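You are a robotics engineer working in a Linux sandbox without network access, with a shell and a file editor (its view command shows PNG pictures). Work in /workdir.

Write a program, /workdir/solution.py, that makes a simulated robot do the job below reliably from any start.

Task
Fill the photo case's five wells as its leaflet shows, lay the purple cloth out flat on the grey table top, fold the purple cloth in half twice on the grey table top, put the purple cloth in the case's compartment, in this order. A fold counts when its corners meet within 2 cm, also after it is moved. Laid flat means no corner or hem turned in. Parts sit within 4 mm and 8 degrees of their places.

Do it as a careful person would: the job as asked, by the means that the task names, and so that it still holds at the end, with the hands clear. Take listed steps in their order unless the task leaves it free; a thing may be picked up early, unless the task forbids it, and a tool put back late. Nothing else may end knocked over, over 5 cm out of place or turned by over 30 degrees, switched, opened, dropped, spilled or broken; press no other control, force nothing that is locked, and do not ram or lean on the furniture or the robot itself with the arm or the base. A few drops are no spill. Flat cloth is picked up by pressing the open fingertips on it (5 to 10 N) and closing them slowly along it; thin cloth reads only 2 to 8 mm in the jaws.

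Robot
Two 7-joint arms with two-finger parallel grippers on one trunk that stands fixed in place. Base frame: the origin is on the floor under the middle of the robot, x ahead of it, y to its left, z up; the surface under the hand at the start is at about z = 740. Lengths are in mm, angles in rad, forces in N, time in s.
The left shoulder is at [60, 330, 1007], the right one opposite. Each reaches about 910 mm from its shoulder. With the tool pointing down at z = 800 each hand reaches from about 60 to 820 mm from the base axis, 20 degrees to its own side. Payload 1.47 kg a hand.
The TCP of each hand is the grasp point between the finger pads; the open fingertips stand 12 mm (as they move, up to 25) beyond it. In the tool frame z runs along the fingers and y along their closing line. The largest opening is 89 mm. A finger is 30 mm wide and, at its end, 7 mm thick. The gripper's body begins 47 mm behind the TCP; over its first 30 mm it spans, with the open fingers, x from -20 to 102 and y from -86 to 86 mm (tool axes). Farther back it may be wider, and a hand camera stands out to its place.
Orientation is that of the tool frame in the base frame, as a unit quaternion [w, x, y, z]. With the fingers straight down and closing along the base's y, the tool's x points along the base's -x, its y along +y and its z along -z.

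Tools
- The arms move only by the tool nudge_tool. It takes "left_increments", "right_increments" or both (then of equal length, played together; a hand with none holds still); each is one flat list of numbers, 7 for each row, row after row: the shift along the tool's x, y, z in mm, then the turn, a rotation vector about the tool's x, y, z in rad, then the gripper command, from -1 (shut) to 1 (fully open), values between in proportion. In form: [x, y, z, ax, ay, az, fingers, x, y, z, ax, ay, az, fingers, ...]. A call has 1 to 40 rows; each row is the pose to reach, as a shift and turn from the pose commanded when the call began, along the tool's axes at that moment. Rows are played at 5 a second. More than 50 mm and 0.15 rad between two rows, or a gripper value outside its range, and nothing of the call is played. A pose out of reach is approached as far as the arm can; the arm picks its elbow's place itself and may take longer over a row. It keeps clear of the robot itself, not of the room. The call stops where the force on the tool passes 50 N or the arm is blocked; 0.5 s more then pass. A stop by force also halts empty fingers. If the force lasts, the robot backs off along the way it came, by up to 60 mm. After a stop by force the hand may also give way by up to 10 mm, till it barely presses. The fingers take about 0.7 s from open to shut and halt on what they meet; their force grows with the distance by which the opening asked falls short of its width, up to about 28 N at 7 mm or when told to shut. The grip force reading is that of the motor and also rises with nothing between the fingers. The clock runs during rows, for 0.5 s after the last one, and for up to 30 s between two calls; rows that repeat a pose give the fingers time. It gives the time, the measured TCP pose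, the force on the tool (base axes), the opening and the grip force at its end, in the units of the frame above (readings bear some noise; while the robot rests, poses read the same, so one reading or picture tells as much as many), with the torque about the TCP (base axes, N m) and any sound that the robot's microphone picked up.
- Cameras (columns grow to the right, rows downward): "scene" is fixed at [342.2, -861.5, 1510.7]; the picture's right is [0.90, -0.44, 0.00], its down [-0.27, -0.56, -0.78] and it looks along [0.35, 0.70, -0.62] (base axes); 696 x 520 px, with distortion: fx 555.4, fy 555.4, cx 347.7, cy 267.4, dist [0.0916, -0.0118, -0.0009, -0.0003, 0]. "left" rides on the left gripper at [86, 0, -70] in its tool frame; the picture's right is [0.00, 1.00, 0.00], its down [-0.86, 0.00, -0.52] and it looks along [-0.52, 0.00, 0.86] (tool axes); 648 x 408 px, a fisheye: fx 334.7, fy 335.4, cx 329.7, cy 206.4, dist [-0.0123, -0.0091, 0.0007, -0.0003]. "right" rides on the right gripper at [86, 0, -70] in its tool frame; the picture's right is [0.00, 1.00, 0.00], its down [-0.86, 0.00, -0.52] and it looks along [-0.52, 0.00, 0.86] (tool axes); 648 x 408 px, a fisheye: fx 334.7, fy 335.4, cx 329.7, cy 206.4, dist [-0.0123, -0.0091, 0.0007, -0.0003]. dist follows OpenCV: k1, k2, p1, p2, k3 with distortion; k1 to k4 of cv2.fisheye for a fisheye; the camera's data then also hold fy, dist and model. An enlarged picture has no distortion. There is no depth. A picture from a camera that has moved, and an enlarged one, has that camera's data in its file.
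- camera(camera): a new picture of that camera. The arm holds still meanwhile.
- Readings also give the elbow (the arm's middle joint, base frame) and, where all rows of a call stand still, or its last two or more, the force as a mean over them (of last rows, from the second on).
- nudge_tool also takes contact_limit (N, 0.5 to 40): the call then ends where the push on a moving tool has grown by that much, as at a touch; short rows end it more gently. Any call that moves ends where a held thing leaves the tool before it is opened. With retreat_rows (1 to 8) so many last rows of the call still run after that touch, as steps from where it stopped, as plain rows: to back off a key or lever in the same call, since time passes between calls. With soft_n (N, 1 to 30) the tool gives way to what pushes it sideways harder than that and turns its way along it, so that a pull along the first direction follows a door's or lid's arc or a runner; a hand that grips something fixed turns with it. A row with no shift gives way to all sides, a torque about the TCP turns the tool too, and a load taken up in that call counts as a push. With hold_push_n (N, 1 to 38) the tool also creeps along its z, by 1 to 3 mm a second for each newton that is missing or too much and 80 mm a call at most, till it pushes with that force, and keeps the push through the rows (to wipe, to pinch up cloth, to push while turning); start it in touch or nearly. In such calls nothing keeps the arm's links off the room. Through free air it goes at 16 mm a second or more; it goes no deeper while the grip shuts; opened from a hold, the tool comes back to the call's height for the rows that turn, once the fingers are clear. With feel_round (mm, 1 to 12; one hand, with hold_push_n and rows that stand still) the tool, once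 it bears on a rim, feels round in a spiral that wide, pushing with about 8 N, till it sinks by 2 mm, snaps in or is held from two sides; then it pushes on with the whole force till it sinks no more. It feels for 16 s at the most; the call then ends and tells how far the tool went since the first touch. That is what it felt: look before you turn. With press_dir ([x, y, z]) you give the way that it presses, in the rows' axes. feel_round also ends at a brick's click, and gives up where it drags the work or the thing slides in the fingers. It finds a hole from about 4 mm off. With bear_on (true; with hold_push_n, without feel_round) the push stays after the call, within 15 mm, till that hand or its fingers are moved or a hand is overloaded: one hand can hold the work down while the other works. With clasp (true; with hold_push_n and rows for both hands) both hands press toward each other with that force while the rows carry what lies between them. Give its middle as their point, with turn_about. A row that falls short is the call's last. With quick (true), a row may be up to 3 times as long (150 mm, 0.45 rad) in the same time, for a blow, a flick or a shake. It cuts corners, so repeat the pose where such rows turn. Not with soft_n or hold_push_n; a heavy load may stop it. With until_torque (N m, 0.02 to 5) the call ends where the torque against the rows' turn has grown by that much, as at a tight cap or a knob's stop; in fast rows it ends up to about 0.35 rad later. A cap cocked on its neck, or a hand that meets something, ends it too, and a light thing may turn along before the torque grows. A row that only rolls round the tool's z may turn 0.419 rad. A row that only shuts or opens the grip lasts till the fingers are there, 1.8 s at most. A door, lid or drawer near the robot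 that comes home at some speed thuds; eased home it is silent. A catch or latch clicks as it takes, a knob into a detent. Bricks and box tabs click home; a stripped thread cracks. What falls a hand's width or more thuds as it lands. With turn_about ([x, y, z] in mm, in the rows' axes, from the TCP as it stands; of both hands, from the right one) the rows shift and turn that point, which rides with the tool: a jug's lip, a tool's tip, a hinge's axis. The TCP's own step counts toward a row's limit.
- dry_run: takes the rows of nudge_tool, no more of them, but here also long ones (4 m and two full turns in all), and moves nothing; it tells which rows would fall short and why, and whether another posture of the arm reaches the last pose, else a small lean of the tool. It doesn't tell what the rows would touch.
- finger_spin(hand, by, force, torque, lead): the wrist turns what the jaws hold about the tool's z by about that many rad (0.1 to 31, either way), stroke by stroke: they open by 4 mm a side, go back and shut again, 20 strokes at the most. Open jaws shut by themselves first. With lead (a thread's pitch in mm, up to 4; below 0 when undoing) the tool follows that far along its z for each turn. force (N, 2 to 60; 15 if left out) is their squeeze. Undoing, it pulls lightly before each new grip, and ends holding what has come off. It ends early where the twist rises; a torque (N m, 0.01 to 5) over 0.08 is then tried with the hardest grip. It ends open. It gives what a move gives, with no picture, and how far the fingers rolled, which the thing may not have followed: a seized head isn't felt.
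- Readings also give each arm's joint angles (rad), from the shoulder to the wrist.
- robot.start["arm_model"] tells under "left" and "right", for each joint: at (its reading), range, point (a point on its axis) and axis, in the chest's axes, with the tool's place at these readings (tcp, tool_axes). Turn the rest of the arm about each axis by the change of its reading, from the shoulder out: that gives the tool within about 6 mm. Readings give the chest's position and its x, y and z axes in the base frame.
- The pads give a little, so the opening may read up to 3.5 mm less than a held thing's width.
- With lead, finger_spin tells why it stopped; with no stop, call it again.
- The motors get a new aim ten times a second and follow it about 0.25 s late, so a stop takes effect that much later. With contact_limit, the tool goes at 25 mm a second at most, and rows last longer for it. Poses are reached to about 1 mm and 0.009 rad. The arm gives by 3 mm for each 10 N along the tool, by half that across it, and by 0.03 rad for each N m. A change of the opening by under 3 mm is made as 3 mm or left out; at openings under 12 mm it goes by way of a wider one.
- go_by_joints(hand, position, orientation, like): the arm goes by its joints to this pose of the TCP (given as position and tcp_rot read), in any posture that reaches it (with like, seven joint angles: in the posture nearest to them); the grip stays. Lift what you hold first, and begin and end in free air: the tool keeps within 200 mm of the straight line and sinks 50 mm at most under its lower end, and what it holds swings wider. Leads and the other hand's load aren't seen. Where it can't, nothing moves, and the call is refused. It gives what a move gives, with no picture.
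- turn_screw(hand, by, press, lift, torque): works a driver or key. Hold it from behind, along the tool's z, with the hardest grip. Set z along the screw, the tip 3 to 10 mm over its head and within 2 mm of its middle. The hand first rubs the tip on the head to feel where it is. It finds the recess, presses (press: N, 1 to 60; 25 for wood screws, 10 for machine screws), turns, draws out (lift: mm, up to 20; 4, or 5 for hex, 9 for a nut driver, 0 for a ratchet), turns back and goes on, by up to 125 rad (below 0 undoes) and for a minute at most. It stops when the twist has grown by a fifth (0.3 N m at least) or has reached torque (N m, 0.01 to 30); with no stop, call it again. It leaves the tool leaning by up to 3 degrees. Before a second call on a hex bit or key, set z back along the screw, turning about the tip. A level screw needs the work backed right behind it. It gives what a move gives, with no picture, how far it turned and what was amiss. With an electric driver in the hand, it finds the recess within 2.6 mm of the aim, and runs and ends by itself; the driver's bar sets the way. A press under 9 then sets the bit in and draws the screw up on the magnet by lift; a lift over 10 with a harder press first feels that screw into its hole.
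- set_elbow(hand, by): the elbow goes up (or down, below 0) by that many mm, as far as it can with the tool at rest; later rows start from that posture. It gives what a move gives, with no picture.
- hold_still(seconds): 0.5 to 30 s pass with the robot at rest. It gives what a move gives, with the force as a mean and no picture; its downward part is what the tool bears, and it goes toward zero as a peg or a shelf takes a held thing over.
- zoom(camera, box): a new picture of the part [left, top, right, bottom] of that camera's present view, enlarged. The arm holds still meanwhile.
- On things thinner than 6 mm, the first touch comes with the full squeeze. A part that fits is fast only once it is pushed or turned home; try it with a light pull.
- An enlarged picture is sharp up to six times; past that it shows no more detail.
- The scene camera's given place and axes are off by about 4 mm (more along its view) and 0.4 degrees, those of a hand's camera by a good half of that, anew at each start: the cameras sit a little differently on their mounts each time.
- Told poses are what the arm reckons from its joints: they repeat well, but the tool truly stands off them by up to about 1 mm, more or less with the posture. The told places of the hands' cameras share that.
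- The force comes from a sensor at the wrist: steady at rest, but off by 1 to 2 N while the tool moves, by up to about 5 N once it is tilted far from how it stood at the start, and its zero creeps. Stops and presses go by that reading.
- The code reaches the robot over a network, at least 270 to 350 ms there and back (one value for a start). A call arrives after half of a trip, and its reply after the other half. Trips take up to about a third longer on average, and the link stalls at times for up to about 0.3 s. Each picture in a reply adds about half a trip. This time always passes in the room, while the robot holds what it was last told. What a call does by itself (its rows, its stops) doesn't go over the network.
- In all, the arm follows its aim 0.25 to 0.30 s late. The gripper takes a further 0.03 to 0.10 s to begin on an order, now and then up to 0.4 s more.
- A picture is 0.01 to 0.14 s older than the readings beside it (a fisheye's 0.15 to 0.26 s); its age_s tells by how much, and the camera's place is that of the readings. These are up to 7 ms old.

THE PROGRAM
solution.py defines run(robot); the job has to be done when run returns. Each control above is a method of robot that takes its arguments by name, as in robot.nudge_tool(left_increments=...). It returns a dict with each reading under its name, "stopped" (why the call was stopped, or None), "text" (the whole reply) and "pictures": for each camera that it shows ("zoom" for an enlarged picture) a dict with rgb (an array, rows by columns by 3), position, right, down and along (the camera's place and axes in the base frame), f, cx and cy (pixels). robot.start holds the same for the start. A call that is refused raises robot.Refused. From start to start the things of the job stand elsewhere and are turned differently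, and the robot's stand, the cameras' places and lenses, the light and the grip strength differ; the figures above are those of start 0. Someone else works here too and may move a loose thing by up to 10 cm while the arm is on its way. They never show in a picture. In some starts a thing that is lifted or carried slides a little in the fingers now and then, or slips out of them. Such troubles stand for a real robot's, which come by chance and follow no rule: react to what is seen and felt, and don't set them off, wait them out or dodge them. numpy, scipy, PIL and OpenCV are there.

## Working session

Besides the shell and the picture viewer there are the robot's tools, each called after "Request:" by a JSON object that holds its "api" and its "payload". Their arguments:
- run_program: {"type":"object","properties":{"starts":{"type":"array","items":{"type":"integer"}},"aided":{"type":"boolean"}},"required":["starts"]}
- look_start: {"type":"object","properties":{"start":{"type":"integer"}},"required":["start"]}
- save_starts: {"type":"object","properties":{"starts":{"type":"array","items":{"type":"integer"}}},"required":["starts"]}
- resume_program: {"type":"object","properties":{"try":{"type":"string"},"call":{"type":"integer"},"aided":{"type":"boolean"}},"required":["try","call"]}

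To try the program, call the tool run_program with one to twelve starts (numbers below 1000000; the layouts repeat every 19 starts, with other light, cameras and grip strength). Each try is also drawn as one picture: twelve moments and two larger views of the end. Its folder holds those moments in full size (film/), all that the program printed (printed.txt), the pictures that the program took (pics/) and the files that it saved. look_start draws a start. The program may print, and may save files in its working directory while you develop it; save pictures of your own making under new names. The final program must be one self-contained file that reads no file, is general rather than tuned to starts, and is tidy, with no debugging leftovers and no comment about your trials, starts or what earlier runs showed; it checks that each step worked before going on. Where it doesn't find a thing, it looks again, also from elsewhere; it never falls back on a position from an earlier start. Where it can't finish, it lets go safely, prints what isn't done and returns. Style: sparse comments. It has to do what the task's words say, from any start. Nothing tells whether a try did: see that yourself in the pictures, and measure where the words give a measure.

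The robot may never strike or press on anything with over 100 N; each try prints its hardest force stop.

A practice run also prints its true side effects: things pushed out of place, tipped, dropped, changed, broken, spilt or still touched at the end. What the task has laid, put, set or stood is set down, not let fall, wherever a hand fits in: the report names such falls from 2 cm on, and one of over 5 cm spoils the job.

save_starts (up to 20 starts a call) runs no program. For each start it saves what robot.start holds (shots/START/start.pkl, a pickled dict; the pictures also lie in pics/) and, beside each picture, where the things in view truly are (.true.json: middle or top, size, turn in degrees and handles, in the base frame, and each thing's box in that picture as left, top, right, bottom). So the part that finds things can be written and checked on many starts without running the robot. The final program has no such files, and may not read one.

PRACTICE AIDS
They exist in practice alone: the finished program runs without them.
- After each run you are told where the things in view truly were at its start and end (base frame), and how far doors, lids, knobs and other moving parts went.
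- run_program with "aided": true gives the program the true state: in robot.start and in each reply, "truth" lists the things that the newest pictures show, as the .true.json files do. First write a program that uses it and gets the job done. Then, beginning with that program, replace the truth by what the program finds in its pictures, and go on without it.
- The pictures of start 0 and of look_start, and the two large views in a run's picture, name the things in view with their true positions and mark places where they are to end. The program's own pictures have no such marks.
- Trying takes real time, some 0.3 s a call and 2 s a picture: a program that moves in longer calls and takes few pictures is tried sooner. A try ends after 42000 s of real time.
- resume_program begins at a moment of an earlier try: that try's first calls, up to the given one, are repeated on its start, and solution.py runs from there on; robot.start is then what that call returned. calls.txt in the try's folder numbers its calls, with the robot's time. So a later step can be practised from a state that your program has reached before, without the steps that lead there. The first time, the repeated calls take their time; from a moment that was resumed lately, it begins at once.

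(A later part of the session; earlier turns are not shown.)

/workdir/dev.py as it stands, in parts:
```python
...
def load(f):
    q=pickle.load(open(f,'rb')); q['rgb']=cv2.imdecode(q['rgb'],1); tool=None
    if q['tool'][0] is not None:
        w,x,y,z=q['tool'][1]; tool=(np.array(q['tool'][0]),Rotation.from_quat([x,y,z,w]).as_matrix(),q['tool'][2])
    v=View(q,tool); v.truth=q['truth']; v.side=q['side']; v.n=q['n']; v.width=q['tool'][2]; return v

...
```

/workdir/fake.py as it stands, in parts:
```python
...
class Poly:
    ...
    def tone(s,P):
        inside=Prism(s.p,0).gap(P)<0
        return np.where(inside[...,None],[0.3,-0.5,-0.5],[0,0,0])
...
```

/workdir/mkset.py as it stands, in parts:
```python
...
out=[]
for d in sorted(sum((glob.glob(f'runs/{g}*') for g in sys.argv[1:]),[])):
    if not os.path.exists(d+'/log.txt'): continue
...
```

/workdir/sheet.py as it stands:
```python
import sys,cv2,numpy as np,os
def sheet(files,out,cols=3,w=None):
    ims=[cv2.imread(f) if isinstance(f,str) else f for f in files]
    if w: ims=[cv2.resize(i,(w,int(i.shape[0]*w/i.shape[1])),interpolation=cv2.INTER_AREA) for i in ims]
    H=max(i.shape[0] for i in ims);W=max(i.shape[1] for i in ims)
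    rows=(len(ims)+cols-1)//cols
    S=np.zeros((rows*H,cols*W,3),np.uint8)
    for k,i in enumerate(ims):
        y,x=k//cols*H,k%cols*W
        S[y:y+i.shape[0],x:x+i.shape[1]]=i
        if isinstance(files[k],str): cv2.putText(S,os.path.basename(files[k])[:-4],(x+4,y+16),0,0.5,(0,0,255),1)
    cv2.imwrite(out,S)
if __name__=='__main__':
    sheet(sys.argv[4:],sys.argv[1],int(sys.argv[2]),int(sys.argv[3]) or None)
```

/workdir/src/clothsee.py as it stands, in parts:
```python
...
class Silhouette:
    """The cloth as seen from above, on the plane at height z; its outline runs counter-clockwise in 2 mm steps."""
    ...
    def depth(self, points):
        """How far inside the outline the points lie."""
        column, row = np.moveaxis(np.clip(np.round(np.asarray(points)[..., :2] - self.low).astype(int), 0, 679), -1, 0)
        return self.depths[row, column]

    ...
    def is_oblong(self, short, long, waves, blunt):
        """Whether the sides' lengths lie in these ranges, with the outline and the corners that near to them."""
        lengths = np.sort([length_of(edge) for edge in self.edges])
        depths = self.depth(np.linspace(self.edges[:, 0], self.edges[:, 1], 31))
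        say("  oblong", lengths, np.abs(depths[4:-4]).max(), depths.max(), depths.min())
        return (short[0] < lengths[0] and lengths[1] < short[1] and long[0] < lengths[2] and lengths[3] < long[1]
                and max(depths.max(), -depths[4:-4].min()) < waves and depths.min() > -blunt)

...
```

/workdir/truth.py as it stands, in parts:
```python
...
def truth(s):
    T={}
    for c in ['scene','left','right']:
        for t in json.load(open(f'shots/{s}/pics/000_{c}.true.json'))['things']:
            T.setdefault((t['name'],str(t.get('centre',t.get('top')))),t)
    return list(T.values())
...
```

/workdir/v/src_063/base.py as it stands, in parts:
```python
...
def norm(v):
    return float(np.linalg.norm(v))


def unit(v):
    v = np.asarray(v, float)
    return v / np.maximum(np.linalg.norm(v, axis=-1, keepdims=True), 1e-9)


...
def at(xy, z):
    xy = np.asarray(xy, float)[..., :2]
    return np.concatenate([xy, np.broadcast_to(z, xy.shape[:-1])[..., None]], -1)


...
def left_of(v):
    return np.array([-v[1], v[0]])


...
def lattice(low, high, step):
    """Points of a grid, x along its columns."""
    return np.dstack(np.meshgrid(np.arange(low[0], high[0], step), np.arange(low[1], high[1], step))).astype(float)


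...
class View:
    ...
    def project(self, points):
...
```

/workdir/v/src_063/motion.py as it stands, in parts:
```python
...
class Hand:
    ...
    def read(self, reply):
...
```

```bash
cd /workdir && python3 v/f1stat.py '063*,064*' | cut -c1-200; python3 v/curls.py '063*,064*' | cut -c1-420
```

```text
063_139   B0:z10>(154,174, 0) T3:z 0>(156,175, 2) | B1:z 0>(137,161, 8) T2:z 0>(150,165, 2) | [3, 14] 0.51 751.0
063_141   B3:z 0>(147,174, 0) T2:z 0>(152,176, 0) | B0:z 0>(150,166, 0) T1:z 0>(151,165, 1) | [2, 5] 0.52 748.0
063_142   B0:z 0>(150,169, 0) T3:z 0>(152,171, 0) | B1:z 0>(151,171, 2) T2:z 0>(153,169, 2) | [2, 3] 0.51 746.0
063_143   B2:z 0>(151,175, 7) T1:z 0>(149,166, 7) | B3:z 0>(152,165, 0) T0:z 0>(152,170, 1) | [5, 9] 0.51 750.0
063_144   B0:z 1>(149,174, 0) T3:z 0>(153,178, 0) | B1:z 0>(146,166, 0) T2:z 0>(152,168, 0) | [6, 6] 0.51 751.0
063_145   B0:z 0>(150,170, 0) T3:z 0>(152,168, 0) | B1:z 0>(149,170, 0) T2:z 0>(152,174, 0) | [2, 4] 0.51 749.0
063_146   B3:z 0>(150,168, 4) T2:z 1>(153,168, 4) | B0:z 0>(144,171, 1) T1:z 0>(148,178, 0) | [3, 8] 0.51 757.0
063_147   B1:z 0>(151,163, 0) T0:z 0>(149,169, 0) | B2:z 0>(142,174, 3) T3:z-2>(154,172, 0) | [7, 12] 0.51 756.0
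063_148   B1:z 0>(149,167, 0) T0:z 0>(151,168, 1) | B2:z 5>(150,171, 0) T3:z 0>(153,169, 0) | [3, 3] 0.51 753.0
063_149   B1:z 0>(152,171, 0) T0:z 0>(154,173, 0) | B2:z 5>(150,168, 0) T3:z 5>(149,165, 6) | [2, 7] 0.52 752.0
063_150   B0:z 5>(148,175, 0) T3:z 3>(152,169,10) | B1:z 0>(154,168, 0) T2:z 0>(155,172, 0) | [4, 12] 0.52 754.0
064_151   B0:z 3>(154,176, 0) T3:z 0>(155,171, 0) | B1:z 0>(150,170, 0) T2:z 0>(155,175, 0) | [5, 7] 0.52 752.0
064_152   B0:z 0>(153,172, 0) T3:z 9>(150,167,13) | B1:z 0>(153,169, 0) T2:z 0>(154,174, 0) | [5, 14] 0.52 754.0
064_153   B2:z 1>(151,177, 0) T1:z12>(149,161,12) | B3:z 4>(153,169, 0) T0:z 0>(156,175, 0) | [6, 20] 0.51 753.0
064_153   B2:z-1>(149,179, 0) T1:z 0>(151,170, 0) | B3:z 1>(155,165, 0) T0:z 0>(153,169, 0) | [5, 9] 0.51 751.0
064_154   B1:z 0>(151,176, 1) T0:z 0>(153,167, 2) | B2:z 2>(150,169, 0) T3:z 0>(153,171, 0) | [4, 9] 0.51 751.0
064_155   B2:z 0>(151,173, 0) T3:z 0>(151,176, 0) | B1:z21>(119,137, 0) T0:z 2>(154,167, 1) | [3, 46] 0.51 750.0
064_156   B1:z 0>(151,171, 4) T2:z 0>(154,176, 4) | B0:z 2>(153,171, 0) T3:z22>(139,163,23) | [6, 28] 0.5 764.0
064_157   B0:z 0>(148,171, 0) T3:z 0>(154,169, 0) | B1:z 7>(154,172, 0) T2:z 0>(153,173, 0) | [1, 6] 0.51 749.0
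064_157   B1:z11>(149,170, 5) T0:z 8>(150,174, 8) | B2:z10>(148,170, 0) T3:z 0>(152,168, 1) | [4, 5] 0.51 759.0
064_158   B0:z 1>(152,175, 0) T3:z 0>(153,167, 1) | B1:z 0>(150,169, 0) T2:z 0>(154,176, 0) | [8, 8] 0.51 753.0
064_158   B1:z 0>(154,169, 4) T0:z 5>(154,175, 6) | B2:z 0>(142,176, 0) T3:z 0>(151,170, 0) | [7, 11] 0.51 758.0
064_159   B2:z14>(143,177, 0) T1:z 8>(149,164,20) | B3:z 0>(152,162, 0) T0:z 0>(154,172, 0) | [10, 24] 0.52 761.0
064_161   B3:z12>(135,160,-1) T2:z 0>(155,173, 2) | B0:z19>(153,163, 0) T1:z 0>(154,172, 0) | [9, 24] 0.52 750.0
064_162   B2:z 2>(165,174, 2) T1:z 0>(175,160, 0) | B3:z 0>(152,163, 0) T0:z 0>(153,175, 0) | [12, 17] 0.52 750.0
063_start139 c1@26w2 c0@26w2(307) ->74- z0,0,0,0 | c3@28w5 c2@28w3(257) ->74- z3,0,13,0 | c0@24w2 c3@28w2(311) ->94- z22,0,0,0 | c3@29w7 c2@36w2(300) ->90- z9,0,11,15 | c1@15w2 c0@25w2(279) ->98- z11,2,31,0 | c0@25w12 c3@27w2 ->101- z12,0,0,0 END [10  0  0  0]
063_start140 c1@14w5 c0@28w2(219) ->56- z0,0,0,0 | c3@16w2 c2@33w3(151) ->65- z0,0,0,0 | c1@14w3 c0@16w0 ->65- z0,0,0,0 | c1@16w11 c0@19w2(174) ->69- z0,1,0,0 | c3@19w3 c2@31w2(310) ->91- z0,0,17,20 | c1@14w2 c0@20w5(291) ->97- z0,0,0,0 | c3@22w2 c2@28w2(315) ->90- z-5,3,14,19 END [4 0 8 0]
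063_start141 c1@12w6 c0@23w2(291) ->77- z8,0,24,1 | c0@18w3 c3@25w6(262) ->91- z3,0,0,0 | c2@36w7 c1@14w6 ->90- z0,0,0,1 | c3@25w7 c2@37w2(296) ->100- z0,0,-2,0 | c0@23w3 c3@27w2 ->98- z0,0,0,0 | c2@34w7 c1@13w4(292) ->97- z0,0,0,0 | c3@31w6 c2@29w5 ->100- z0,0,0,0 END [0 0 0 0]
063_start142 c1@10w3 c0@20w3(194) ->57- z0,0,0,0 | c3@14w3 c2@50w12(190) ->80- z0,1,0,0 | c1@29w2 c0@27w2(244) ->96- z0,0,0,0 | c3@28w5 c2@29w2 ->100- z0,0,-1,0 | c1@32w2 c0@26w2(261) ->102- z0,0,0,0 END [0 0 0 0]
063_start143 c0@74w4 c2@34w3(151) ->30 | c3@46w3 c0@14w2(155) ->74- z0,0,0,0 | c0@33w2 c3@25w2(296) ->91- z0,2,0,1 | c2@24w12 c1@34w12(302) ->101- z0,0,0,0 END [0 0 0 0]
063_start144 c1@18w3 c0@22w3(308) ->80- z0,0,0,0 | c3@28w2 c2@28w2 ->100- z0,0,0,0 END [1 0 0 0]
063_start145 c1@10w2 c0@22w2(279) ->86- z0,0,0,0 | c3@24w7 c2@31w6 ->102- z0,0,0,0 END [0 0 0 0]
063_start146 c1@17w3 c0@22w3(310) ->72- z0,0,0,0 | c3@27w2 c2@27w4(245) ->83- z0,13,-1,20 | c0@28w2 c3@15w4(278) ->92- z0,0,1,21 | c2@25w2 c1@23w2 ->101- z0,0,0,0 END [0 0 1 0]
063_start147 c1@17w7 c0@24w4(164) ->58- z0,0,0,0 | c3@31w2 c2@25w6(295) ->88- z0,2,0,0 | c2@27w4 c1@24w2 ->100- z0,0,0,0 | c0@30w6 c3@29w2 ->101- z0,0,0,-3 END [ 0  0  0 -2]
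063_start148 c1@27w4 c0@20w2(226) ->68- z0,0,0,0 | c0@24w2 c3@25w3(270) ->91- z11,0,4,0 | c2@28w2 c1@10w2 ->103- z0,0,9,0 END [0 0 5 0]
063_start149 c1@27w6 c0@22w2(203) ->58- z0,0,0,0 | c3@16w3 c2@31w7(190) ->57- z0,8,0,7 | c2@33w2 c1@138w2(171) ->67- z1,2,0,15 | c3@35w3 c2@15w2(250) ->74- z0,0,8,3 | c2@32w10 c1@31w2(291) ->87- z0,0,-9,7 | c1@34w11 c0@25w7(297) ->99- z0,0,6,8 END [0 0 5 5]
063_start150 c1@27w3 c0@23w2(150) ->53 | c3@17w7 c2@50w2(195) ->76- z16,0,0,0 | c0@18w2 c3@28w14(300) ->88- z0,0,0,0 | c2@23w2 c1@26w2 ->102- z0,0,0,5 | c0@23w2 c3@26w7 ->100- z7,0,0,3 | c2@26w2 c1@25w6 ->102- z5,0,0,3 END [5 0 0 3]
064_start151 c1@35w3 c0@25w2(257) ->66- z0,1,0,0 | c3@27w6 c2@34w4(256) ->89- z3,0,-1,-3 | c1@9w5 c0@27w2(269) ->100- z1,0,0,0 | c3@27w6 c2@29w7 ->101- z0,0,-4,-3 | c1@18w2 c0@31w6(282) ->102- z3,0,0,0 END [3 0 0 0]
064_start152 c1@5w10 c0@22w3(160) ->56- z0,0,-1,0 | c0@45w4 c3@25w6(246) ->78- z0,0,0,0 | c3@29w4 c2@29w6 ->81- z0,0,0,6 | c0@51w3 c3@29w2(258) ->95- z0,0,0,0 | c2@30w2 c1@23w2 ->100- z2,0,0,11 | c0@29w4 c3@30w10 ->101- z0,0,0,9 END [0 0 0 9]
064_start153 c1@16w3 c0@22w2(245) ->66- z0,2,0,2 | c3@25w2 c2@45w3(227) ->72- z0,34,5,11 | c0@24w2 c3@16w3(279) ->90- z0,6,1,2 | c1@26w2 c0@28w2(295) ->102- z0,12,1,4 END [ 0 12  1  4]
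064_start154 c1@25w6 c0@25w3(246) ->66- z0,-1,0,0 | c3@12w2 c2@27w5(265) ->86- z0,0,0,0 | c2@24w2 c1@26w4(308) ->101- z0,0,0,0 END [0 0 2 0]
064_start155 c1@17w3 c0@24w2(186) ->56- z0,17,0,0 | w ->29 | c3@23w2 c0@89w2(130) ->55+ z3,5,12,7 | c1@24w0 c2@95w7 ->58+ z1,24,6,6 | c1@18w5 c2@99w2(160) ->68+ z0,22,21,1 | c0@23w2 c1@22w12 ->43 | c1@86w2 c1@108w2(192) ->83+ z-20,0,0,5 END [ 2 21  0  0]
064_start156 c1@26w7 c0@22w2(253) ->70- z0,0,0,0 | c3@12w5 c2@31w2(280) ->92- z0,2,1,5 | c1@27w2 c0@20w2 ->102- z0,5,0,0 | c3@15w2 c2@28w2(306) ->100- z0,8,0,0 | c1@17w2 c0@24w2 ->101- z0,4,0,0 | c3@21w2 c2@26w8 ->92- z0,9,14,0 | c1@19w5 c0@23w6(304) ->93- z12,21,0,0 END [ 2  0  0 22]
064_start157 c1@23w12 c0@26w2(338) ->81- z0,0,-1,0 | c3@23w5 c2@28w2(294) ->99- z0,12,5,0 END [0 7 0 0]
064_start158 c1@21w6 c0@20w2(305) ->72- z0,0,0,0 | c3@22w2 c2@38w11(243) ->96- z3,0,0,-1 | c1@26w7 c0@26w2 ->103- z1,0,0,0 END [1 0 0 0]
064_start159 c1@13w7 c0@26w2(221) ->46 | c3@29w7 c2@19w3(184) ->79- z0,0,9,0 | c1@52w6 c0@18w0 ->81- z0,0,1,0 | c3@25w7 c2@29w2(221) ->83- z0,0,2,0 | c1@56w3 c0@23w4(231) ->82- z0,0,0,0 | c3@10w2 c2@26w2(310) ->87- z-15,4,4,31 | c2@26w2 c1@25w2(285) ->102- z0,8,14,0 END [ 0  8 14  0]
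064_start160 c1@11w3 c0@24w2(292) ->78- z0,0,15,0 END [ 0  0 15  0]
064_start161 c1@10w3 c0@24w2(215) ->61- z0,5,0,0 | c3@15w2 c2@37w13(209) ->76- z0,1,3,0 | c0@28w12 c3@22w3(301) ->85- z0,0,0,0 | c2@31w2 c1@29w2 ->100- z19,0,0,11 END [19  0  0 12]
064_start162 c0@71w12 c2@34w4(304) ->62- z-60,0,21,13 | c1@18w2 c0@40w2(238) ->99- z0,0,0,0 | c2@19w4 c1@19w2(295) ->103- z0,0,2,0 END [0 0 2 0]
```

```bash
cd /workdir && grep -n -i -A14 "iron" runs/063_start*/log.txt | grep -i "iron\|true" | cut -c1-220 | head -60; grep -n -B2 -A28 "def iron" v/src_063/cloth.py
```

```text
runs/063_start139/log.txt:99:IRON [[669.0, 73.0]] [2.0, -8.0, -22.799999237060547, -6.599999904632568]
runs/063_start139/log.txt:100:  iron True 5 26 7 [0, 0]
runs/063_start139/log.txt-106-   true [[700, 369, 750], [650, 71, 740], [380, 15, 741], [362, 351, 741]] 0.96 753.0 d [302, 276, 336, 339, 477, 402]
runs/063_start139/log.txt:109:  ironed 59
runs/063_start139/log.txt-110-   true [[699, 369, 750], [650, 73, 741], [380, 15, 741], [362, 351, 741]] 0.96 754.0 d [300, 276, 336, 338, 477, 400]
runs/063_start139/log.txt-115-   true [[699, 369, 750], [650, 73, 741], [380, 15, 741], [362, 351, 741]] 0.96 754.0 d [300, 276, 336, 338, 477, 400]
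runs/063_start139/log.txt-123-   true [[682, 364, 751], [635, 64, 741], [406, 22, 747], [381, 351, 743]] 0.87 764.0 d [304, 233, 330, 301, 439, 383]
runs/063_start139/log.txt:176:IRON [[375.0, -78.0]] [1.0, -16.399999618530273, -32.20000076293945, -1.0]
runs/063_start139/log.txt:177:  iron True 5 26 7 [0, 0]
runs/063_start139/log.txt-183-   true [[656, 280, 752], [626, -17, 744], [356, -90, 768], [321, 244, 741]] 0.94 771.0 d [299, 281, 337, 337, 477, 401]
runs/063_start139/log.txt:186:  ironed 98
runs/063_start139/log.txt-187-   true [[656, 280, 752], [626, -17, 744], [352, -77, 767], [321, 244, 741]] 0.94 767.0 d [299, 281, 324, 337, 469, 401]
runs/063_start139/log.txt-192-   true [[656, 280, 752], [626, -17, 744], [352, -77, 767], [321, 244, 741]] 0.94 767.0 d [299, 281, 324, 337, 469, 401]
runs/063_start139/log.txt:254:  iron True 3 24 9 [0, 0]
runs/063_start139/log.txt-260-   true [[651, 364, 751], [646, 28, 741], [311, 35, 740], [308, 373, 741]] 0.99 751.0 d [336, 335, 338, 343, 473, 483]
runs/063_start139/log.txt:263:  ironed 144
runs/063_start139/log.txt-264-   true [[651, 364, 751], [645, 28, 741], [308, 36, 741], [308, 373, 741]] 0.99 751.0 d [336, 337, 337, 343, 475, 482]
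runs/063_start139/log.txt-265-CURE 2 [3, 24, 9] z 0.0 -> 0.0 out 0.7 -> -1.4 others 2.2 True 144
runs/063_start139/log.txt:266:  iron True 6 24 9 [0, 0]
runs/063_start139/log.txt-272-   true [[688, 329, 751], [675, -6, 741], [341, 5, 741], [345, 341, 741]] 0.98 751.0 d [335, 334, 336, 343, 475, 479]
runs/063_start139/log.txt:275:  ironed 150
runs/063_start139/log.txt-276-   true [[688, 329, 751], [674, -7, 741], [341, 5, 741], [345, 341, 741]] 0.98 751.0 d [336, 333, 336, 343, 475, 479]
runs/063_start139/log.txt-277-CURE 1 [6, 24, 9] z 0.0 -> 0.0 out -3.3 -> 42.0 others 50.9 True 150
runs/063_start139/log.txt:278:  iron True 6 29 5 [0, 0]
runs/063_start139/log.txt-284-   true [[692, 328, 751], [674, -7, 741], [341, 6, 741], [347, 344, 741]] 0.99 751.0 d [336, 333, 338, 346, 476, 480]
runs/063_start139/log.txt:287:  ironed 156
runs/063_start139/log.txt-288-   true [[691, 328, 751], [674, -7, 741], [341, 6, 741], [347, 344, 741]] 0.99 751.0 d [336, 333, 338, 345, 476, 480]
runs/063_start139/log.txt-289-CURE 0 [6, 29, 5] z 10.0 -> 10.0 out 0.2 -> 1.7 others 3.6 True 156
runs/063_start139/log.txt:290:  iron True 3 29 5 [0, 0]
runs/063_start139/log.txt-296-   true [[694, 328, 751], [674, -7, 741], [342, 8, 741], [350, 347, 741]] 0.99 751.0 d [336, 332, 339, 345, 476, 480]
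runs/063_start139/log.txt:299:  ironed 162
runs/063_start139/log.txt-300-   true [[693, 328, 751], [674, -7, 741], [342, 8, 741], [350, 346, 741]] 0.99 751.0 d [336, 332, 338, 344, 475, 479]
runs/063_start139/log.txt-301-CURE 0 [3, 29, 5] z 10.0 -> 10.0 out 1.7 -> 3.1 others 3.6 True 162
runs/063_start139/log.txt:302:  iron True 3 29 9 [0, 0]
runs/063_start139/log.txt-308-   true [[698, 329, 750], [674, -7, 741], [343, 12, 741], [353, 350, 741]] 0.98 750.0 d [337, 332, 338, 346, 476, 480]
runs/063_start139/log.txt:311:  ironed 168
runs/063_start139/log.txt-312-   true [[697, 329, 751], [674, -7, 741], [343, 12, 741], [353, 350, 741]] 0.98 751.0 d [337, 332, 338, 345, 475, 480]
runs/063_start139/log.txt-313-CURE 0 [3, 29, 9] z 10.0 -> 10.0 out 3.1 -> 6.7 others 5.0 True 168
runs/063_start139/log.txt:314:  iron True 6 29 9 [0, 0]
runs/063_start139/log.txt-320-   true [[697, 329, 751], [674, -6, 741], [342, 13, 741], [353, 355, 741]] 0.99 751.0 d [336, 333, 342, 345, 475, 483]
runs/063_start139/log.txt:323:  ironed 174
runs/063_start139/log.txt-324-   true [[696, 330, 751], [673, -5, 741], [342, 13, 741], [351, 353, 741]] 0.99 751.0 d [336, 331, 340, 346, 475, 482]
runs/063_start139/log.txt-325-CURE 3 [6, 29, 9] z 0.0 -> 0.0 out -23.6 -> -20.1 others 2.2 True 174
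runs/063_start139/log.txt-330-   true [[696, 330, 751], [673, -5, 741], [342, 13, 741], [351, 353, 741]] 0.99 751.0 d [336, 331, 340, 346, 475, 482]
runs/063_start140/log.txt:177:IRON [[646.0, 89.0]] [-6.400000095367432, -2.200000047683716, -27.799999237060547, -4.0]
runs/063_start140/log.txt:178:  iron True 5 26 7 [0, 0]
runs/063_start140/log.txt-184-   true [[657, 398, 741], [618, 105, 740], [360, 23, 741], [322, 362, 741]] 0.91 774.0 d [296, 271, 341, 337, 478, 392]
runs/063_start140/log.txt:187:  ironed 102
runs/063_start140/log.txt-188-   true [[657, 398, 741], [615, 108, 742], [359, 23, 741], [322, 362, 741]] 0.92 774.0 d [293, 270, 341, 337, 479, 388]
runs/063_start140/log.txt-193-   true [[657, 398, 741], [615, 108, 742], [359, 23, 741], [322, 362, 741]] 0.92 774.0 d [293, 270, 341, 337, 479, 388]
runs/063_start140/log.txt-200-   true [[614, 423, 741], [606, 112, 744], [383, 32, 741], [344, 352, 744]] 0.85 777.0 d [311, 237, 322, 279, 454, 355]
runs/063_start140/log.txt:252:IRON [] [-6.599999904632568, -4.199999809265137, -5.599999904632568, -1.0]
runs/063_start140/log.txt-259-   true [[299, 470, 723], [605, 448, 741], [561, 119, 761], [290, 152, 749]] 0.87 765.0 d [307, 333, 273, 319, 440, 432]
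runs/063_start140/log.txt-264-   true [[692, 423, 1045], [700, 438, 763], [721, 111, 777], [687, 118, 1075]] 0.1 1090.0 d [283, 328, 300, 307, 412, 447]
runs/063_start140/log.txt:283:IRON [[596.0, 434.0]] [1.399999976158142, -2.799999952316284, -8.399999618530273, -6.400000095367432]
runs/063_start140/log.txt:284:  iron True 5 26 7 [0, 0]
runs/063_start140/log.txt-290-   true [[267, 442, 741], [596, 424, 741], [566, 91, 759], [244, 113, 742]] 0.98 759.0 d [329, 335, 323, 330, 461, 470]
runs/063_start140/log.txt:293:  ironed 156
runs/063_start140/log.txt-294-   true [[267, 442, 741], [596, 426, 741], [566, 91, 759], [244, 113, 742]] 0.98 759.0 d [329, 337, 323, 330, 461, 471]
runs/063_start140/log.txt-299-   true [[267, 442, 741], [596, 426, 741], [566, 91, 759], [244, 113, 742]] 0.98 759.0 d [329, 337, 323, 330, 461, 471]
345-        return min(ways, key=lambda way: way[0])[:0:-1] if ways else None
346-
347:    def iron(self, shape, corner, pad=5, opening=26, arch=7):
348-        """Sweep a corner out flat and arch it a little between the fingertips, which takes a curl out; False if it is out of reach."""
349-        robot, outward = self.robot, unit(corner - shape.centre)
350-        way = self.stroke(corner - 75 * outward, corner - (pad + opening / 2) * outward, [bearing(outward)], opening)
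351-        say("  iron", bool(way), pad, opening, arch, way and [round(angle_between(p[1][:, 2], -UP)) for p in way[1][way[0].hands[0]]])
352-        if way:
353-            (hand, (first, last)), = way[1].items()
354-            if self.approach({hand: (first[0] + HOVER * UP, first[1], opening)}, None):
355-                robot.follow({hand: [(first[0] + 20 * UP, None, None), (first[0] + 3.5 * UP, None, None), (last[0] + 3.5 * UP, last[1], None)]},
356-                             speed=60)
357-                robot.play({hand: [(hand.pos, hand.rot, opening - arch * (row > 4)) for row in range(9)]}, hold_push_n=PINCH_FORCE)
358-                say("  arched", hand.side, hand.width, robot.zoom(hand, at(corner, TABLE_Z), 45) and Spy.me.n)
359-                Spy.me.cloth()
360-                robot.move(hand, hand.pos + HOVER * UP, speed=120, settle=0)
361-                say("  ironed", robot.zoom(hand, at(corner, TABLE_Z), 45) and Spy.me.n)
362-                Spy.me.cloth()
363-        return bool(way)
364-
365-    def square_up(self, shape):
366-        """Where the weave is askew, stroke the cloth outward along its shorter diagonal; True if that was tried."""
367-        short, long = sorted((shape.edges[::2, 0], shape.edges[1::2, 0]), key=length_of)
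368-        along = unit(short[1] - short[0])
369-        say("  diagonals", length_of(short), length_of(long))
370-        ways = [(*steered, grasp) for closing in (bearing(along), bearing(along) + 90)
371-                for grasp in self.planner.grasps(bearing(along) - 90, 20, [(short[0] + 45 * along, closing), (short[1] - 45 * along, closing)])
372-                if (steered := self.planner.steer(grasp, [grasp.start]))]
373-        if length_of(long) - length_of(short) < 7 or not ways:
374-            return False
375-        _, route, grasp = min(ways, key=lambda way: way[0])
```

```bash
cd /workdir && for d in runs/064_start*; do echo "== $d"; grep -h "VAR\|PROXY\|REP\|PHASE\|SUCCESS\|nipped\|scooped" $d/log.txt | awk '/VAR . True/{p=1} p' | cut -c1-170 | head -24; done
```

```text
== runs/064_start151
== runs/064_start152
== runs/064_start153
VAR B True
  PROXY B 14 [1.9, 2.7] [[113.0, -108.0, -122.0, 114.0], [136.0, 135.0, 131.0, 134.0], [0.0, 1.0, 0.0, 0.0]] 308
  REP fwd [-3.0, 3.0, 5.0, -4.0] lat [-119.0, 111.0, 125.0, -116.0] z [0.0, 0.0, 0.0, 0.0]
PHASE smooth
  REP fwd [-4.0, 4.0, 6.0, -6.0] lat [-174.0, 163.0, 177.0, -166.0] z [0.0, 1.0, 0.0, 0.0]
PHASE fold the cloth again
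VAR C True
  PROXY C 16 [2.7, 1.9] [[106.0, -105.0, -118.0, 103.0], [139.0, 136.0, 136.0, 142.0], [0.0, 1.0, 0.0, 0.0]] 345
== runs/064_start154
VAR A True
  PROXY A 12 [2.4, 2.4] [[-118.0, -122.0, 123.0, 121.0], [132.0, 135.0, 123.0, 124.0], [1.0, 0.0, 1.0, 2.0]] 316
  REP fwd [-6.0, -6.0, -2.0, 14.0] lat [1.0, -2.0, 5.0, -3.0] z [2.0, 0.0, 0.0, 0.0]
  REP fwd [-6.0, -6.0, -2.0, 14.0] lat [1.0, -2.0, 5.0, -3.0] z [2.0, 0.0, 0.0, 0.0]
PHASE put
  nipped 4.3 336
  REP fwd [1.0, -1.0, -1.0, 1.0] lat [-2.0, -4.0, 3.0, 2.0] z [8.0, 6.0, 5.0, 5.0]
SUCCESS
== runs/064_start155
== runs/064_start156
VAR C True
  PROXY C 21 [3.6, 4.8] [[86.0, -75.0, -79.0, 86.0], [166.0, 167.0, 170.0, 150.0], [0.0, 5.0, 6.0, 21.0]] 246
  REP fwd [-5.0, -1.0, 8.0, -1.0] lat [1.0, 2.0, 8.0, -12.0] z [6.0, 0.0, 2.0, 23.0]
  REP fwd [-5.0, -1.0, 8.0, -1.0] lat [1.0, 2.0, 8.0, -12.0] z [6.0, 0.0, 2.0, 23.0]
PHASE put
  scooped [3.2]
  REP fwd [-4.0, -1.0, 7.0, -2.0] lat [3.0, 3.0, 7.0, -13.0] z [12.0, 5.0, 5.0, 32.0]
SUCCESS
== runs/064_start157
VAR B True
  PROXY B 20 [3.1, 2.1] [[-83.0, -91.0, 80.0, 78.0], [155.0, 153.0, 169.0, 164.0], [9.0, 7.0, 0.0, 1.0]] 282
  REP fwd [-1.0, -11.0, -3.0, 15.0] lat [-1.0, 13.0, -6.0, -7.0] z [18.0, 0.0, 0.0, 0.0]
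  REP fwd [-1.0, -11.0, -3.0, 15.0] lat [-1.0, 13.0, -6.0, -7.0] z [18.0, 0.0, 0.0, 0.0]
PHASE put
  nipped 2.1 302
  REP fwd [16.0, -17.0, -7.0, 8.0] lat [-0.0, 2.0, -5.0, 2.0] z [12.0, 13.0, 6.0, 5.0]
PHASE put
  REP fwd [16.0, -17.0, -8.0, 9.0] lat [-1.0, 3.0, -4.0, 2.0] z [12.0, 13.0, 6.0, 5.0]
PHASE put
  REP fwd [16.0, -16.0, -8.0, 8.0] lat [-1.0, 3.0, -4.0, 2.0] z [12.0, 13.0, 6.0, 5.0]
PHASE put
== runs/064_start158
VAR B True
  PROXY B fail
  REP fwd [-34.0, -14.0, 25.0, 23.0] lat [164.0, 171.0, -168.0, -166.0] z [6.0, 0.0, 0.0, 0.0]
PHASE smooth
  REP fwd [-35.0, -16.0, 27.0, 25.0] lat [167.0, 173.0, -169.0, -171.0] z [5.0, 0.0, 0.0, 1.0]
PHASE smooth
  REP fwd [-34.0, -16.0, 26.0, 24.0] lat [167.0, 173.0, -168.0, -171.0] z [5.0, 0.0, 0.0, 0.0]
PHASE fold the cloth again
VAR C True
  PROXY C fail
  REP fwd [-38.0, -19.0, 29.0, 29.0] lat [158.0, 171.0, -165.0, -164.0] z [5.0, 0.0, 0.0, 0.0]
PHASE smooth
  REP fwd [-41.0, -22.0, 32.0, 31.0] lat [163.0, 174.0, -167.0, -171.0] z [5.0, 0.0, 0.0, 0.0]
PHASE smooth
  REP fwd [-41.0, -23.0, 33.0, 32.0] lat [163.0, 174.0, -166.0, -170.0] z [5.0, 0.0, 0.0, 0.0]
PHASE again
== runs/064_start159
== runs/064_start160
== runs/064_start161
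VAR B True
  PROXY B 24 [3.2, 4.3] [[142.0, 144.0, -146.0, -126.0], [141.0, 140.0, 142.0, 127.0], [0.0, 1.0, 0.0, -1.0]] 284
  REP fwd [-6.0, 7.0, -9.0, 9.0] lat [-4.0, -8.0, -2.0, 14.0] z [3.0, 5.0, 3.0, 2.0]
  REP fwd [-6.0, 7.0, -9.0, 9.0] lat [-4.0, -8.0, -2.0, 14.0] z [3.0, 5.0, 3.0, 2.0]
PHASE put
  nipped 3.6 305
  REP fwd [-4.0, -2.0, -2.0, 9.0] lat [-5.0, -5.0, -5.0, 16.0] z [10.0, 9.0, 11.0, 7.0]
SUCCESS
== runs/064_start162
```

```bash
cd /workdir && cat v/t12.py; cat surveys.py; cat show.py; ls runs | awk -F_ '{print $1}' | uniq -c | tail -22; df -h . | tail -1
```

```text
import pickle,cv2,numpy as np
O=[o for o in pickle.load(open('v/corn.pkl','rb')) if o['depth']<-8 and o['z']>-3]
O.sort(key=lambda o:(min(o['z'],8)//2,o['rough'])); print(len(O)); ims=[]
for o in O[::max(1,len(O)//84)][:96]:
    im=np.uint8(255*(o['im']/255)**0.75); im=cv2.resize(im,(150,150)); cv2.putText(im,f"c{o['k']} z{o['z']:.0f} m{o['miss']:.0f} r{o['rough']:.1f}",(1,11),0,.4,(0,0,255),1); ims.append(im)
ims+=[ims[0]*0]*(-len(ims)%12)
cv2.imwrite('v/a.png',np.vstack([np.hstack(ims[i:i+12]) for i in range(0,len(ims),12)]))
"""surveys.py RUNGLOB size [first last]: one row per start"""
exec(open('dev.py').read())
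rows=[]; S=int(sys.argv[2]); sl=slice(*map(int,sys.argv[3:5])) if len(sys.argv)>4 else slice(int(sys.argv[3]),None) if len(sys.argv)>3 else slice(None)
for d in sorted(sum((glob.glob(f'runs/{g}') for g in sys.argv[1].split(',')),[]),key=lambda d:(d[5:8],int(d.split('start')[-1]))):
    ims=[]; L=open(d+'/log.txt').read().split('\n')
    for a,l in zip(L,L[1:]):
        if not l.startswith('survey'): continue
        v=load(f"{d}/pk/{int(a[1:a.index(']')]):03d}.pkl")
        c=v.on_plane(v.size/2,742)[:2]; r=max(norm(v.on_plane(v.size*[0,.5],742)[:2]-c),150)
        g=np.linspace(r,-r,2*S); P=at(np.dstack(np.meshgrid(c[0]+g,c[1]+g,indexing='ij')),742)
        im=cv2.remap(v.rgb[:,:,::-1].copy(),np.float32(v.project(P)),None,cv2.INTER_LINEAR); im=np.uint8(255*(im/255)**0.8)
        if 'purple cloth' in v.truth:
            for q in v.truth['purple cloth']['own_corners']: cv2.circle(im,(int(S-(q[1]-c[1])/r*S),int(S-(q[0]-c[0])/r*S)),4,(0,255,0),-1)
        im=cv2.resize(im,(S,S),interpolation=cv2.INTER_AREA); cv2.putText(im,f"{d.split('start')[-1]}:{v.n}",(2,12),0,.45,(0,0,255),1); ims.append(im)
    rows.append(ims[sl])
n=max(map(len,rows)); rows=[r+[np.zeros((S,S,3),np.uint8)]*(n-len(r)) for r in rows]
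cv2.imwrite('v/a.png',np.hstack([np.vstack(r) for r in rows]) if len(rows)>n else np.vstack([np.hstack(r) for r in rows]))
"""show.py cols width RUN_start:n ..."""
import sys,pickle,cv2,numpy as np
from sheet import sheet
ims=[]
for a in sys.argv[3:]:
    r,n=a.split(':'); r,s=r.split('_'); q=pickle.load(open(f'runs/{int(r):03d}_start{s}/pk/{int(n):03d}.pkl','rb'))
    im=cv2.imdecode(q['rgb'],1)[:,:,::-1].copy(); cv2.putText(im,a,(5,24),0,.8,(0,0,255),2); ims.append(im)
sheet(ims,'v/a.png',int(sys.argv[1]),int(sys.argv[2]))
      1 043
      1 044
      1 045
      1 046
     12 047
     12 048
      1 049
      1 050
      1 051
      1 052
     12 053
     12 054
     12 055
      1 056
      1 057
      1 058
      1 059
      1 060
      1 061
      1 062
     12 063
     12 064
/dev/vda        252G  8.5G   73G  11% /
```

```bash
cd /workdir && cat > v/t13.py <<'EOF'
exec(open('dev.py').read())
say=lambda *a:0
O=[]
for d in sorted(sum((glob.glob(f'runs/{g}*') for g in ('047','048','053','054','055','063','064')),[])):
    L=open(d+'/log.txt').read().split('\n')
    for a,l in zip(L,L[1:]):
        if not l.startswith('survey') or float(l.split(']')[1].split()[0])<95: continue
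        try: v=load(f"{d}/pk/{int(a[1:a.index(']')]):03d}.pkl")
        except Exception: continue
        C=np.array(v.truth['purple cloth']['own_corners']); s=Silhouette(v,C.mean(0)[:2],742)
        if s.share<0.95: continue
        ok=s.share>0.965 and s.is_oblong((326,350),(326,350),7,11)
        for e in s.edges:
            k=np.linalg.norm(C[:,:2]-e[0],axis=1).argmin(); u=unit(e[1]-e[0]); w=left_of(u)
            g=lattice((-20,-20),(80,80),0.5); P=at(e[0]+g[...,:1]*u+g[...,1:]*w,742)
            im=cv2.remap(v.rgb[:,:,::-1].copy(),np.float32(v.project(P)),None,cv2.INTER_LINEAR)
            O.append(dict(run=d[5:],n=v.n,k=k,z=C[k,2]-741,miss=norm(C[k,:2]-e[0]),depth=float(s.depth(e[0])),ok=ok,im=im,tone=np.float16(v.tone(P)[::2,::2]),mask=s.depth(P)[::2,::2].astype(np.float16)))
pickle.dump(O,open('v/corn2.pkl','wb')); print(len(O),sum(o['ok'] for o in O))
EOF
time python3 v/t13.py
cat > v/t14.py <<'EOF'
import pickle,cv2,numpy as np,sys
O=[o for o in pickle.load(open('v/corn2.pkl','rb')) if o['ok']]
print(np.histogram([o['z'] for o in O],[-30,-3,2,5,8,11,14,18,40]))
O=[o for o in O if o['z']>=7 or o['miss']>11]
O.sort(key=lambda o:o['z']); ims=[]
for o in O[-84:]:
    im=np.uint8(255*(o['im'][:150,:150]/255)**0.75); cv2.putText(im,f"c{o['k']} z{o['z']:.0f} m{o['miss']:.0f} d{o['depth']:.0f}",(1,11),0,.4,(0,0,255),1); ims.append(im)
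ims+=[ims[0]*0]*(-len(ims)%12)
cv2.imwrite('v/a.png',np.vstack([np.hstack(ims[i:i+12]) for i in range(0,len(ims),12)]))
EOF
python3 v/t14.py
```

```text
1788 1052
(array([  9, 627,  86,  91,  84,  76,  48,  31]), array([-30,  -3,   2,   5,   8,  11,  14,  18,  40]))
real	0m54.773s
user	0m52.533s
sys	0m2.796s
```

View /workdir/v/a.png

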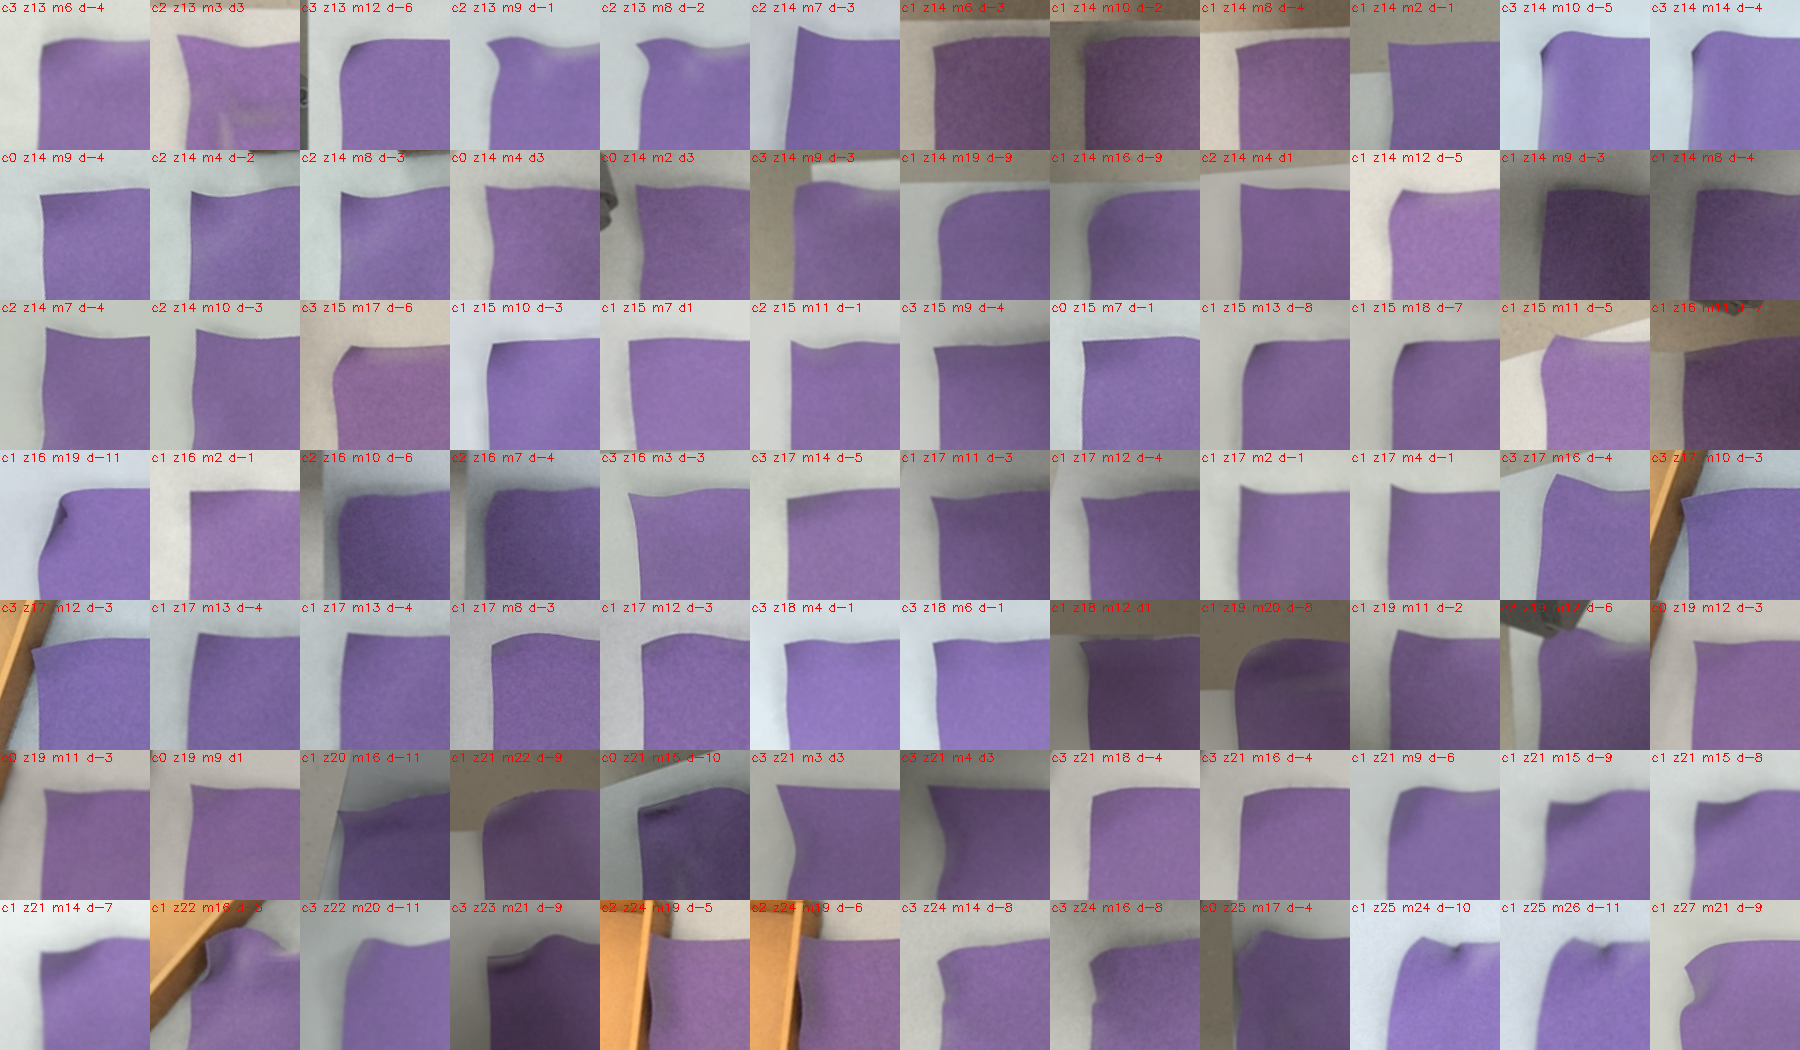

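```bash
cd /workdir && cat > v/scoops.py <<'EOF'
import re,glob,sys,numpy as np
for d in sorted(sum((glob.glob('runs/'+g) for g in sys.argv[1].split(',')),[])):
    L=open(d+'/log.txt').read().split('\n'); last=None; pend=None
    for i,l in enumerate(L):
        if l.startswith('survey') and L[i+1].startswith('   true'):
            c=L[i+1]; C=np.array(eval(c[8:c.index(']]')+2]),float); top=float(c[c.index(']]')+2:].split()[1]); sp=np.linalg.norm(C[:,None]-C,axis=2).max(); n=L[i-1].split(']')[0][1:]
            if pend: print(d[5:],pend,'->',round(sp),round(top-741),'z',int(C[:,2].mean()-741)); pend=None
            last=(n,round(sp),round(top-741))
        if 'scooped' in l or 'nipped' in l: pend=(last,l.strip()[:30],L[i-1].split(']')[0][1:])
EOF
python3 v/scoops.py '047*,053*,054*,055*,06*'
```

```text
047_start70 (('411', 11, 15), 'scooped 3.2', '423') -> 11 17 z 6
053_start88 (('440', 19, 19), 'scooped 3.1', '453') -> 14 17 z 6
053_start89 (('283', 17, 16), 'scooped 3.2', '294') -> 10 18 z 6
053_start89 (('443', 13, 18), 'scooped 2.8', '453') -> 10 15 z 6
053_start90 (('250', 20, 15), 'scooped 2.9', '261') -> 9 15 z 6
053_start90 (('379', 12, 15), 'scooped 3.2', '392') -> 9 16 z 5
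053_start91 (('445', 31, 33), 'scooped 2.8', '455') -> 26 22 z 10
053_start93 (('396', 18, 25), 'scooped 2.1', '406') -> 11 29 z 7
053_start98 (('438', 24, 16), 'scooped 2.8', '449') -> 37 37 z 8
054_start104 (('106', 331, 24), 'scooped [2.3, 0.0]', '112') -> 337 22 z 3
054_start104 (('119', 337, 22), 'scooped [2.3, 0.0]', '125') -> 337 22 z 3
054_start104 (('304', 58, 17), 'scooped [4.0]', '315') -> 41 26 z 9
054_start106 (('193', 310, 30), 'scooped [0.0, 2.3]', '199') -> 310 29 z 0
054_start106 (('206', 310, 29), 'scooped [0.0, 2.3]', '212') -> 311 28 z 0
054_start106 (('283', 348, 15), 'scooped [0.0, 0.0]', '290') -> 349 15 z 7
054_start106 (('345', 318, 22), 'scooped [0.0, 0.0]', '352') -> 321 22 z 7
054_start106 (('361', 321, 22), 'scooped [0.0, 0.0]', '369') -> 325 22 z 7
054_start108 (('166', 305, 26), 'scooped [0.0, 0.0]', '172') -> 313 25 z 11
054_start108 (('179', 313, 25), 'scooped [0.0, 0.0]', '185') -> 320 24 z 11
054_start109 (('155', 309, 22), 'scooped [0.0, 0.0]', '166') -> 314 22 z 5
054_start109 (('175', 314, 22), 'scooped [0.0, 0.0]', '188') -> 325 20 z 5
054_start111 (('168', 327, 14), 'scooped [0.0, 0.0]', '174') -> 332 15 z 4
054_start111 (('198', 329, 20), 'scooped [0.0, 0.0]', '204') -> 332 19 z 5
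054_start111 (('228', 309, 32), 'scooped [0.0, 0.0]', '234') -> 316 31 z 5
054_start111 (('241', 316, 31), 'scooped [0.0, 0.0]', '247') -> 322 31 z 5
054_start111 (('363', 324, 18), 'scooped [0.0, 1.6]', '369') -> 326 18 z 2
054_start112 (('129', 311, 29), 'scooped [0.0, 0.0]', '137') -> 312 29 z 6
054_start112 (('146', 312, 29), 'scooped [0.0, 0.0]', '154') -> 313 29 z 6
054_start114 (('144', 325, 18), 'scooped [0.0, 0.0]', '151') -> 330 18 z 4
054_start114 (('160', 330, 18), 'scooped [0.0, 0.0]', '168') -> 330 18 z 4
054_start116 (('300', 324, 23), 'scooped [2.0, 0.0]', '306') -> 326 23 z 4
054_start116 (('313', 326, 23), 'scooped [2.0, 0.0]', '319') -> 332 21 z 4
054_start116 (('346', 63, 20), 'scooped [3.3]', '355') -> 13 15 z 5
054_start119 (('135', 343, 12), 'scooped [0.0, 0.0]', '141') -> 345 12 z 5
054_start119 (('165', 332, 13), 'scooped [0.0, 0.0]', '171') -> 339 12 z 5
054_start119 (('196', 309, 31), 'scooped [0.0, 0.0]', '202') -> 314 31 z 5
054_start119 (('209', 314, 31), 'scooped [0.0, 0.0]', '216') -> 323 30 z 5
054_start119 (('305', 344, 20), 'scooped [1.6, 2.4]', '311') -> 342 18 z 5
054_start119 (('340', 36, 26), 'scooped [2.9]', '352') -> 25 32 z 12
054_start121 (('322', 312, 17), 'scooped [0.0, 0.0]', '328') -> 315 17 z 7
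054_start121 (('335', 315, 17), 'scooped [0.0, 0.0]', '341') -> 319 16 z 7
055_start123 (('315', 33, 20), 'scooped [2.8]', '325') -> 17 19 z 6
055_start127 (('111', 50, 16), 'scooped [3.3]', '121') -> 43 21 z 12
055_start130 (('160', 20, 16), 'scooped [3.2]', '170') -> 24 24 z 11
055_start130 (('402', 26, 17), 'scooped [3.2]', '413') -> 18 19 z 7
055_start132 (('109', 19, 31), 'scooped [3.6]', '121') -> 19 34 z 9
055_start136 (('149', 36, 22), 'scooped [2.1]', '159') -> 16 24 z 6
055_start137 (('191', 23, 17), 'scooped [3.2]', '202') -> 15 18 z 7
055_start137 (('404', 26, 19), 'scooped [3.2]', '415') -> 27 27 z 11
055_start138 (('331', 44, 13), 'scooped [3.2]', '342') -> 12 17 z 9
060_start132 (('26', 50, 23), 'scooped at [580.0, 200.0, 748.', ' scooped [3.3') -> 18 16 z 4
061_start132 (('26', 21, 17), 'scooped at [570.0, 210.0, 745.', ' scooped [3.6') -> 19 15 z 4
062_start132 (('26', 20, 19), 'scooped at [604.0, 168.0, 746.', ' scooped [3.3') -> 20 18 z 4
063_start141 (('223', 17, 20), 'scooped [0.0]', '230') -> 17 19 z 3
063_start141 (('237', 17, 19), 'scooped [0.0]', '248') -> 17 18 z 3
063_start141 (('257', 17, 18), 'scooped [0.0]', '270') -> 16 18 z 3
063_start143 (('143', 131, 30), 'scooped [2.3]', '153') -> 132 38 z 2
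063_start145 (('120', 15, 17), 'scooped [3.2]', '127') -> 16 17 z 0
063_start145 (('135', 16, 17), 'scooped [3.2]', '146') -> 12 19 z 5
063_start146 (('148', 98, 39), 'scooped [0.0]', '156') -> 98 40 z 2
063_start147 (('139', 27, 34), 'scooped [3.2]', '147') -> 26 33 z 1
063_start147 (('156', 26, 33), 'scooped [3.2]', '166') -> 14 27 z 6
063_start148 (('143', 16, 16), 'scooped [3.1]', '150') -> 17 14 z 0
063_start148 (('158', 17, 14), 'scooped [3.1]', '170') -> 10 17 z 5
063_start149 (('181', 25, 26), 'scooped [0.0]', '189') -> 25 25 z 2
063_start149 (('195', 25, 25), 'scooped [0.0]', '205') -> 25 25 z 2
063_start149 (('211', 25, 25), 'scooped [0.0]', '225') -> 25 25 z 2
063_start149 (('232', 25, 25), 'scooped [0.0]', '248') -> 25 25 z 2
063_start149 (('255', 25, 25), 'scooped [0.0]', '269') -> 25 25 z 2
063_start150 (('178', 142, 28), 'scooped [1.9]', '187') -> 137 25 z 1
064_start154 (('328', 20, 26), 'nipped 4.3 336', '336') -> 7 25 z 6
064_start156 (('258', 30, 23), 'scooped [3.2]', '268') -> 35 32 z 13
064_start157 (('294', 32, 24), 'nipped 2.1 302', '302') -> 34 24 z 9
064_start161 (('297', 23, 17), 'nipped 3.6 305', '305') -> 25 15 z 9
```

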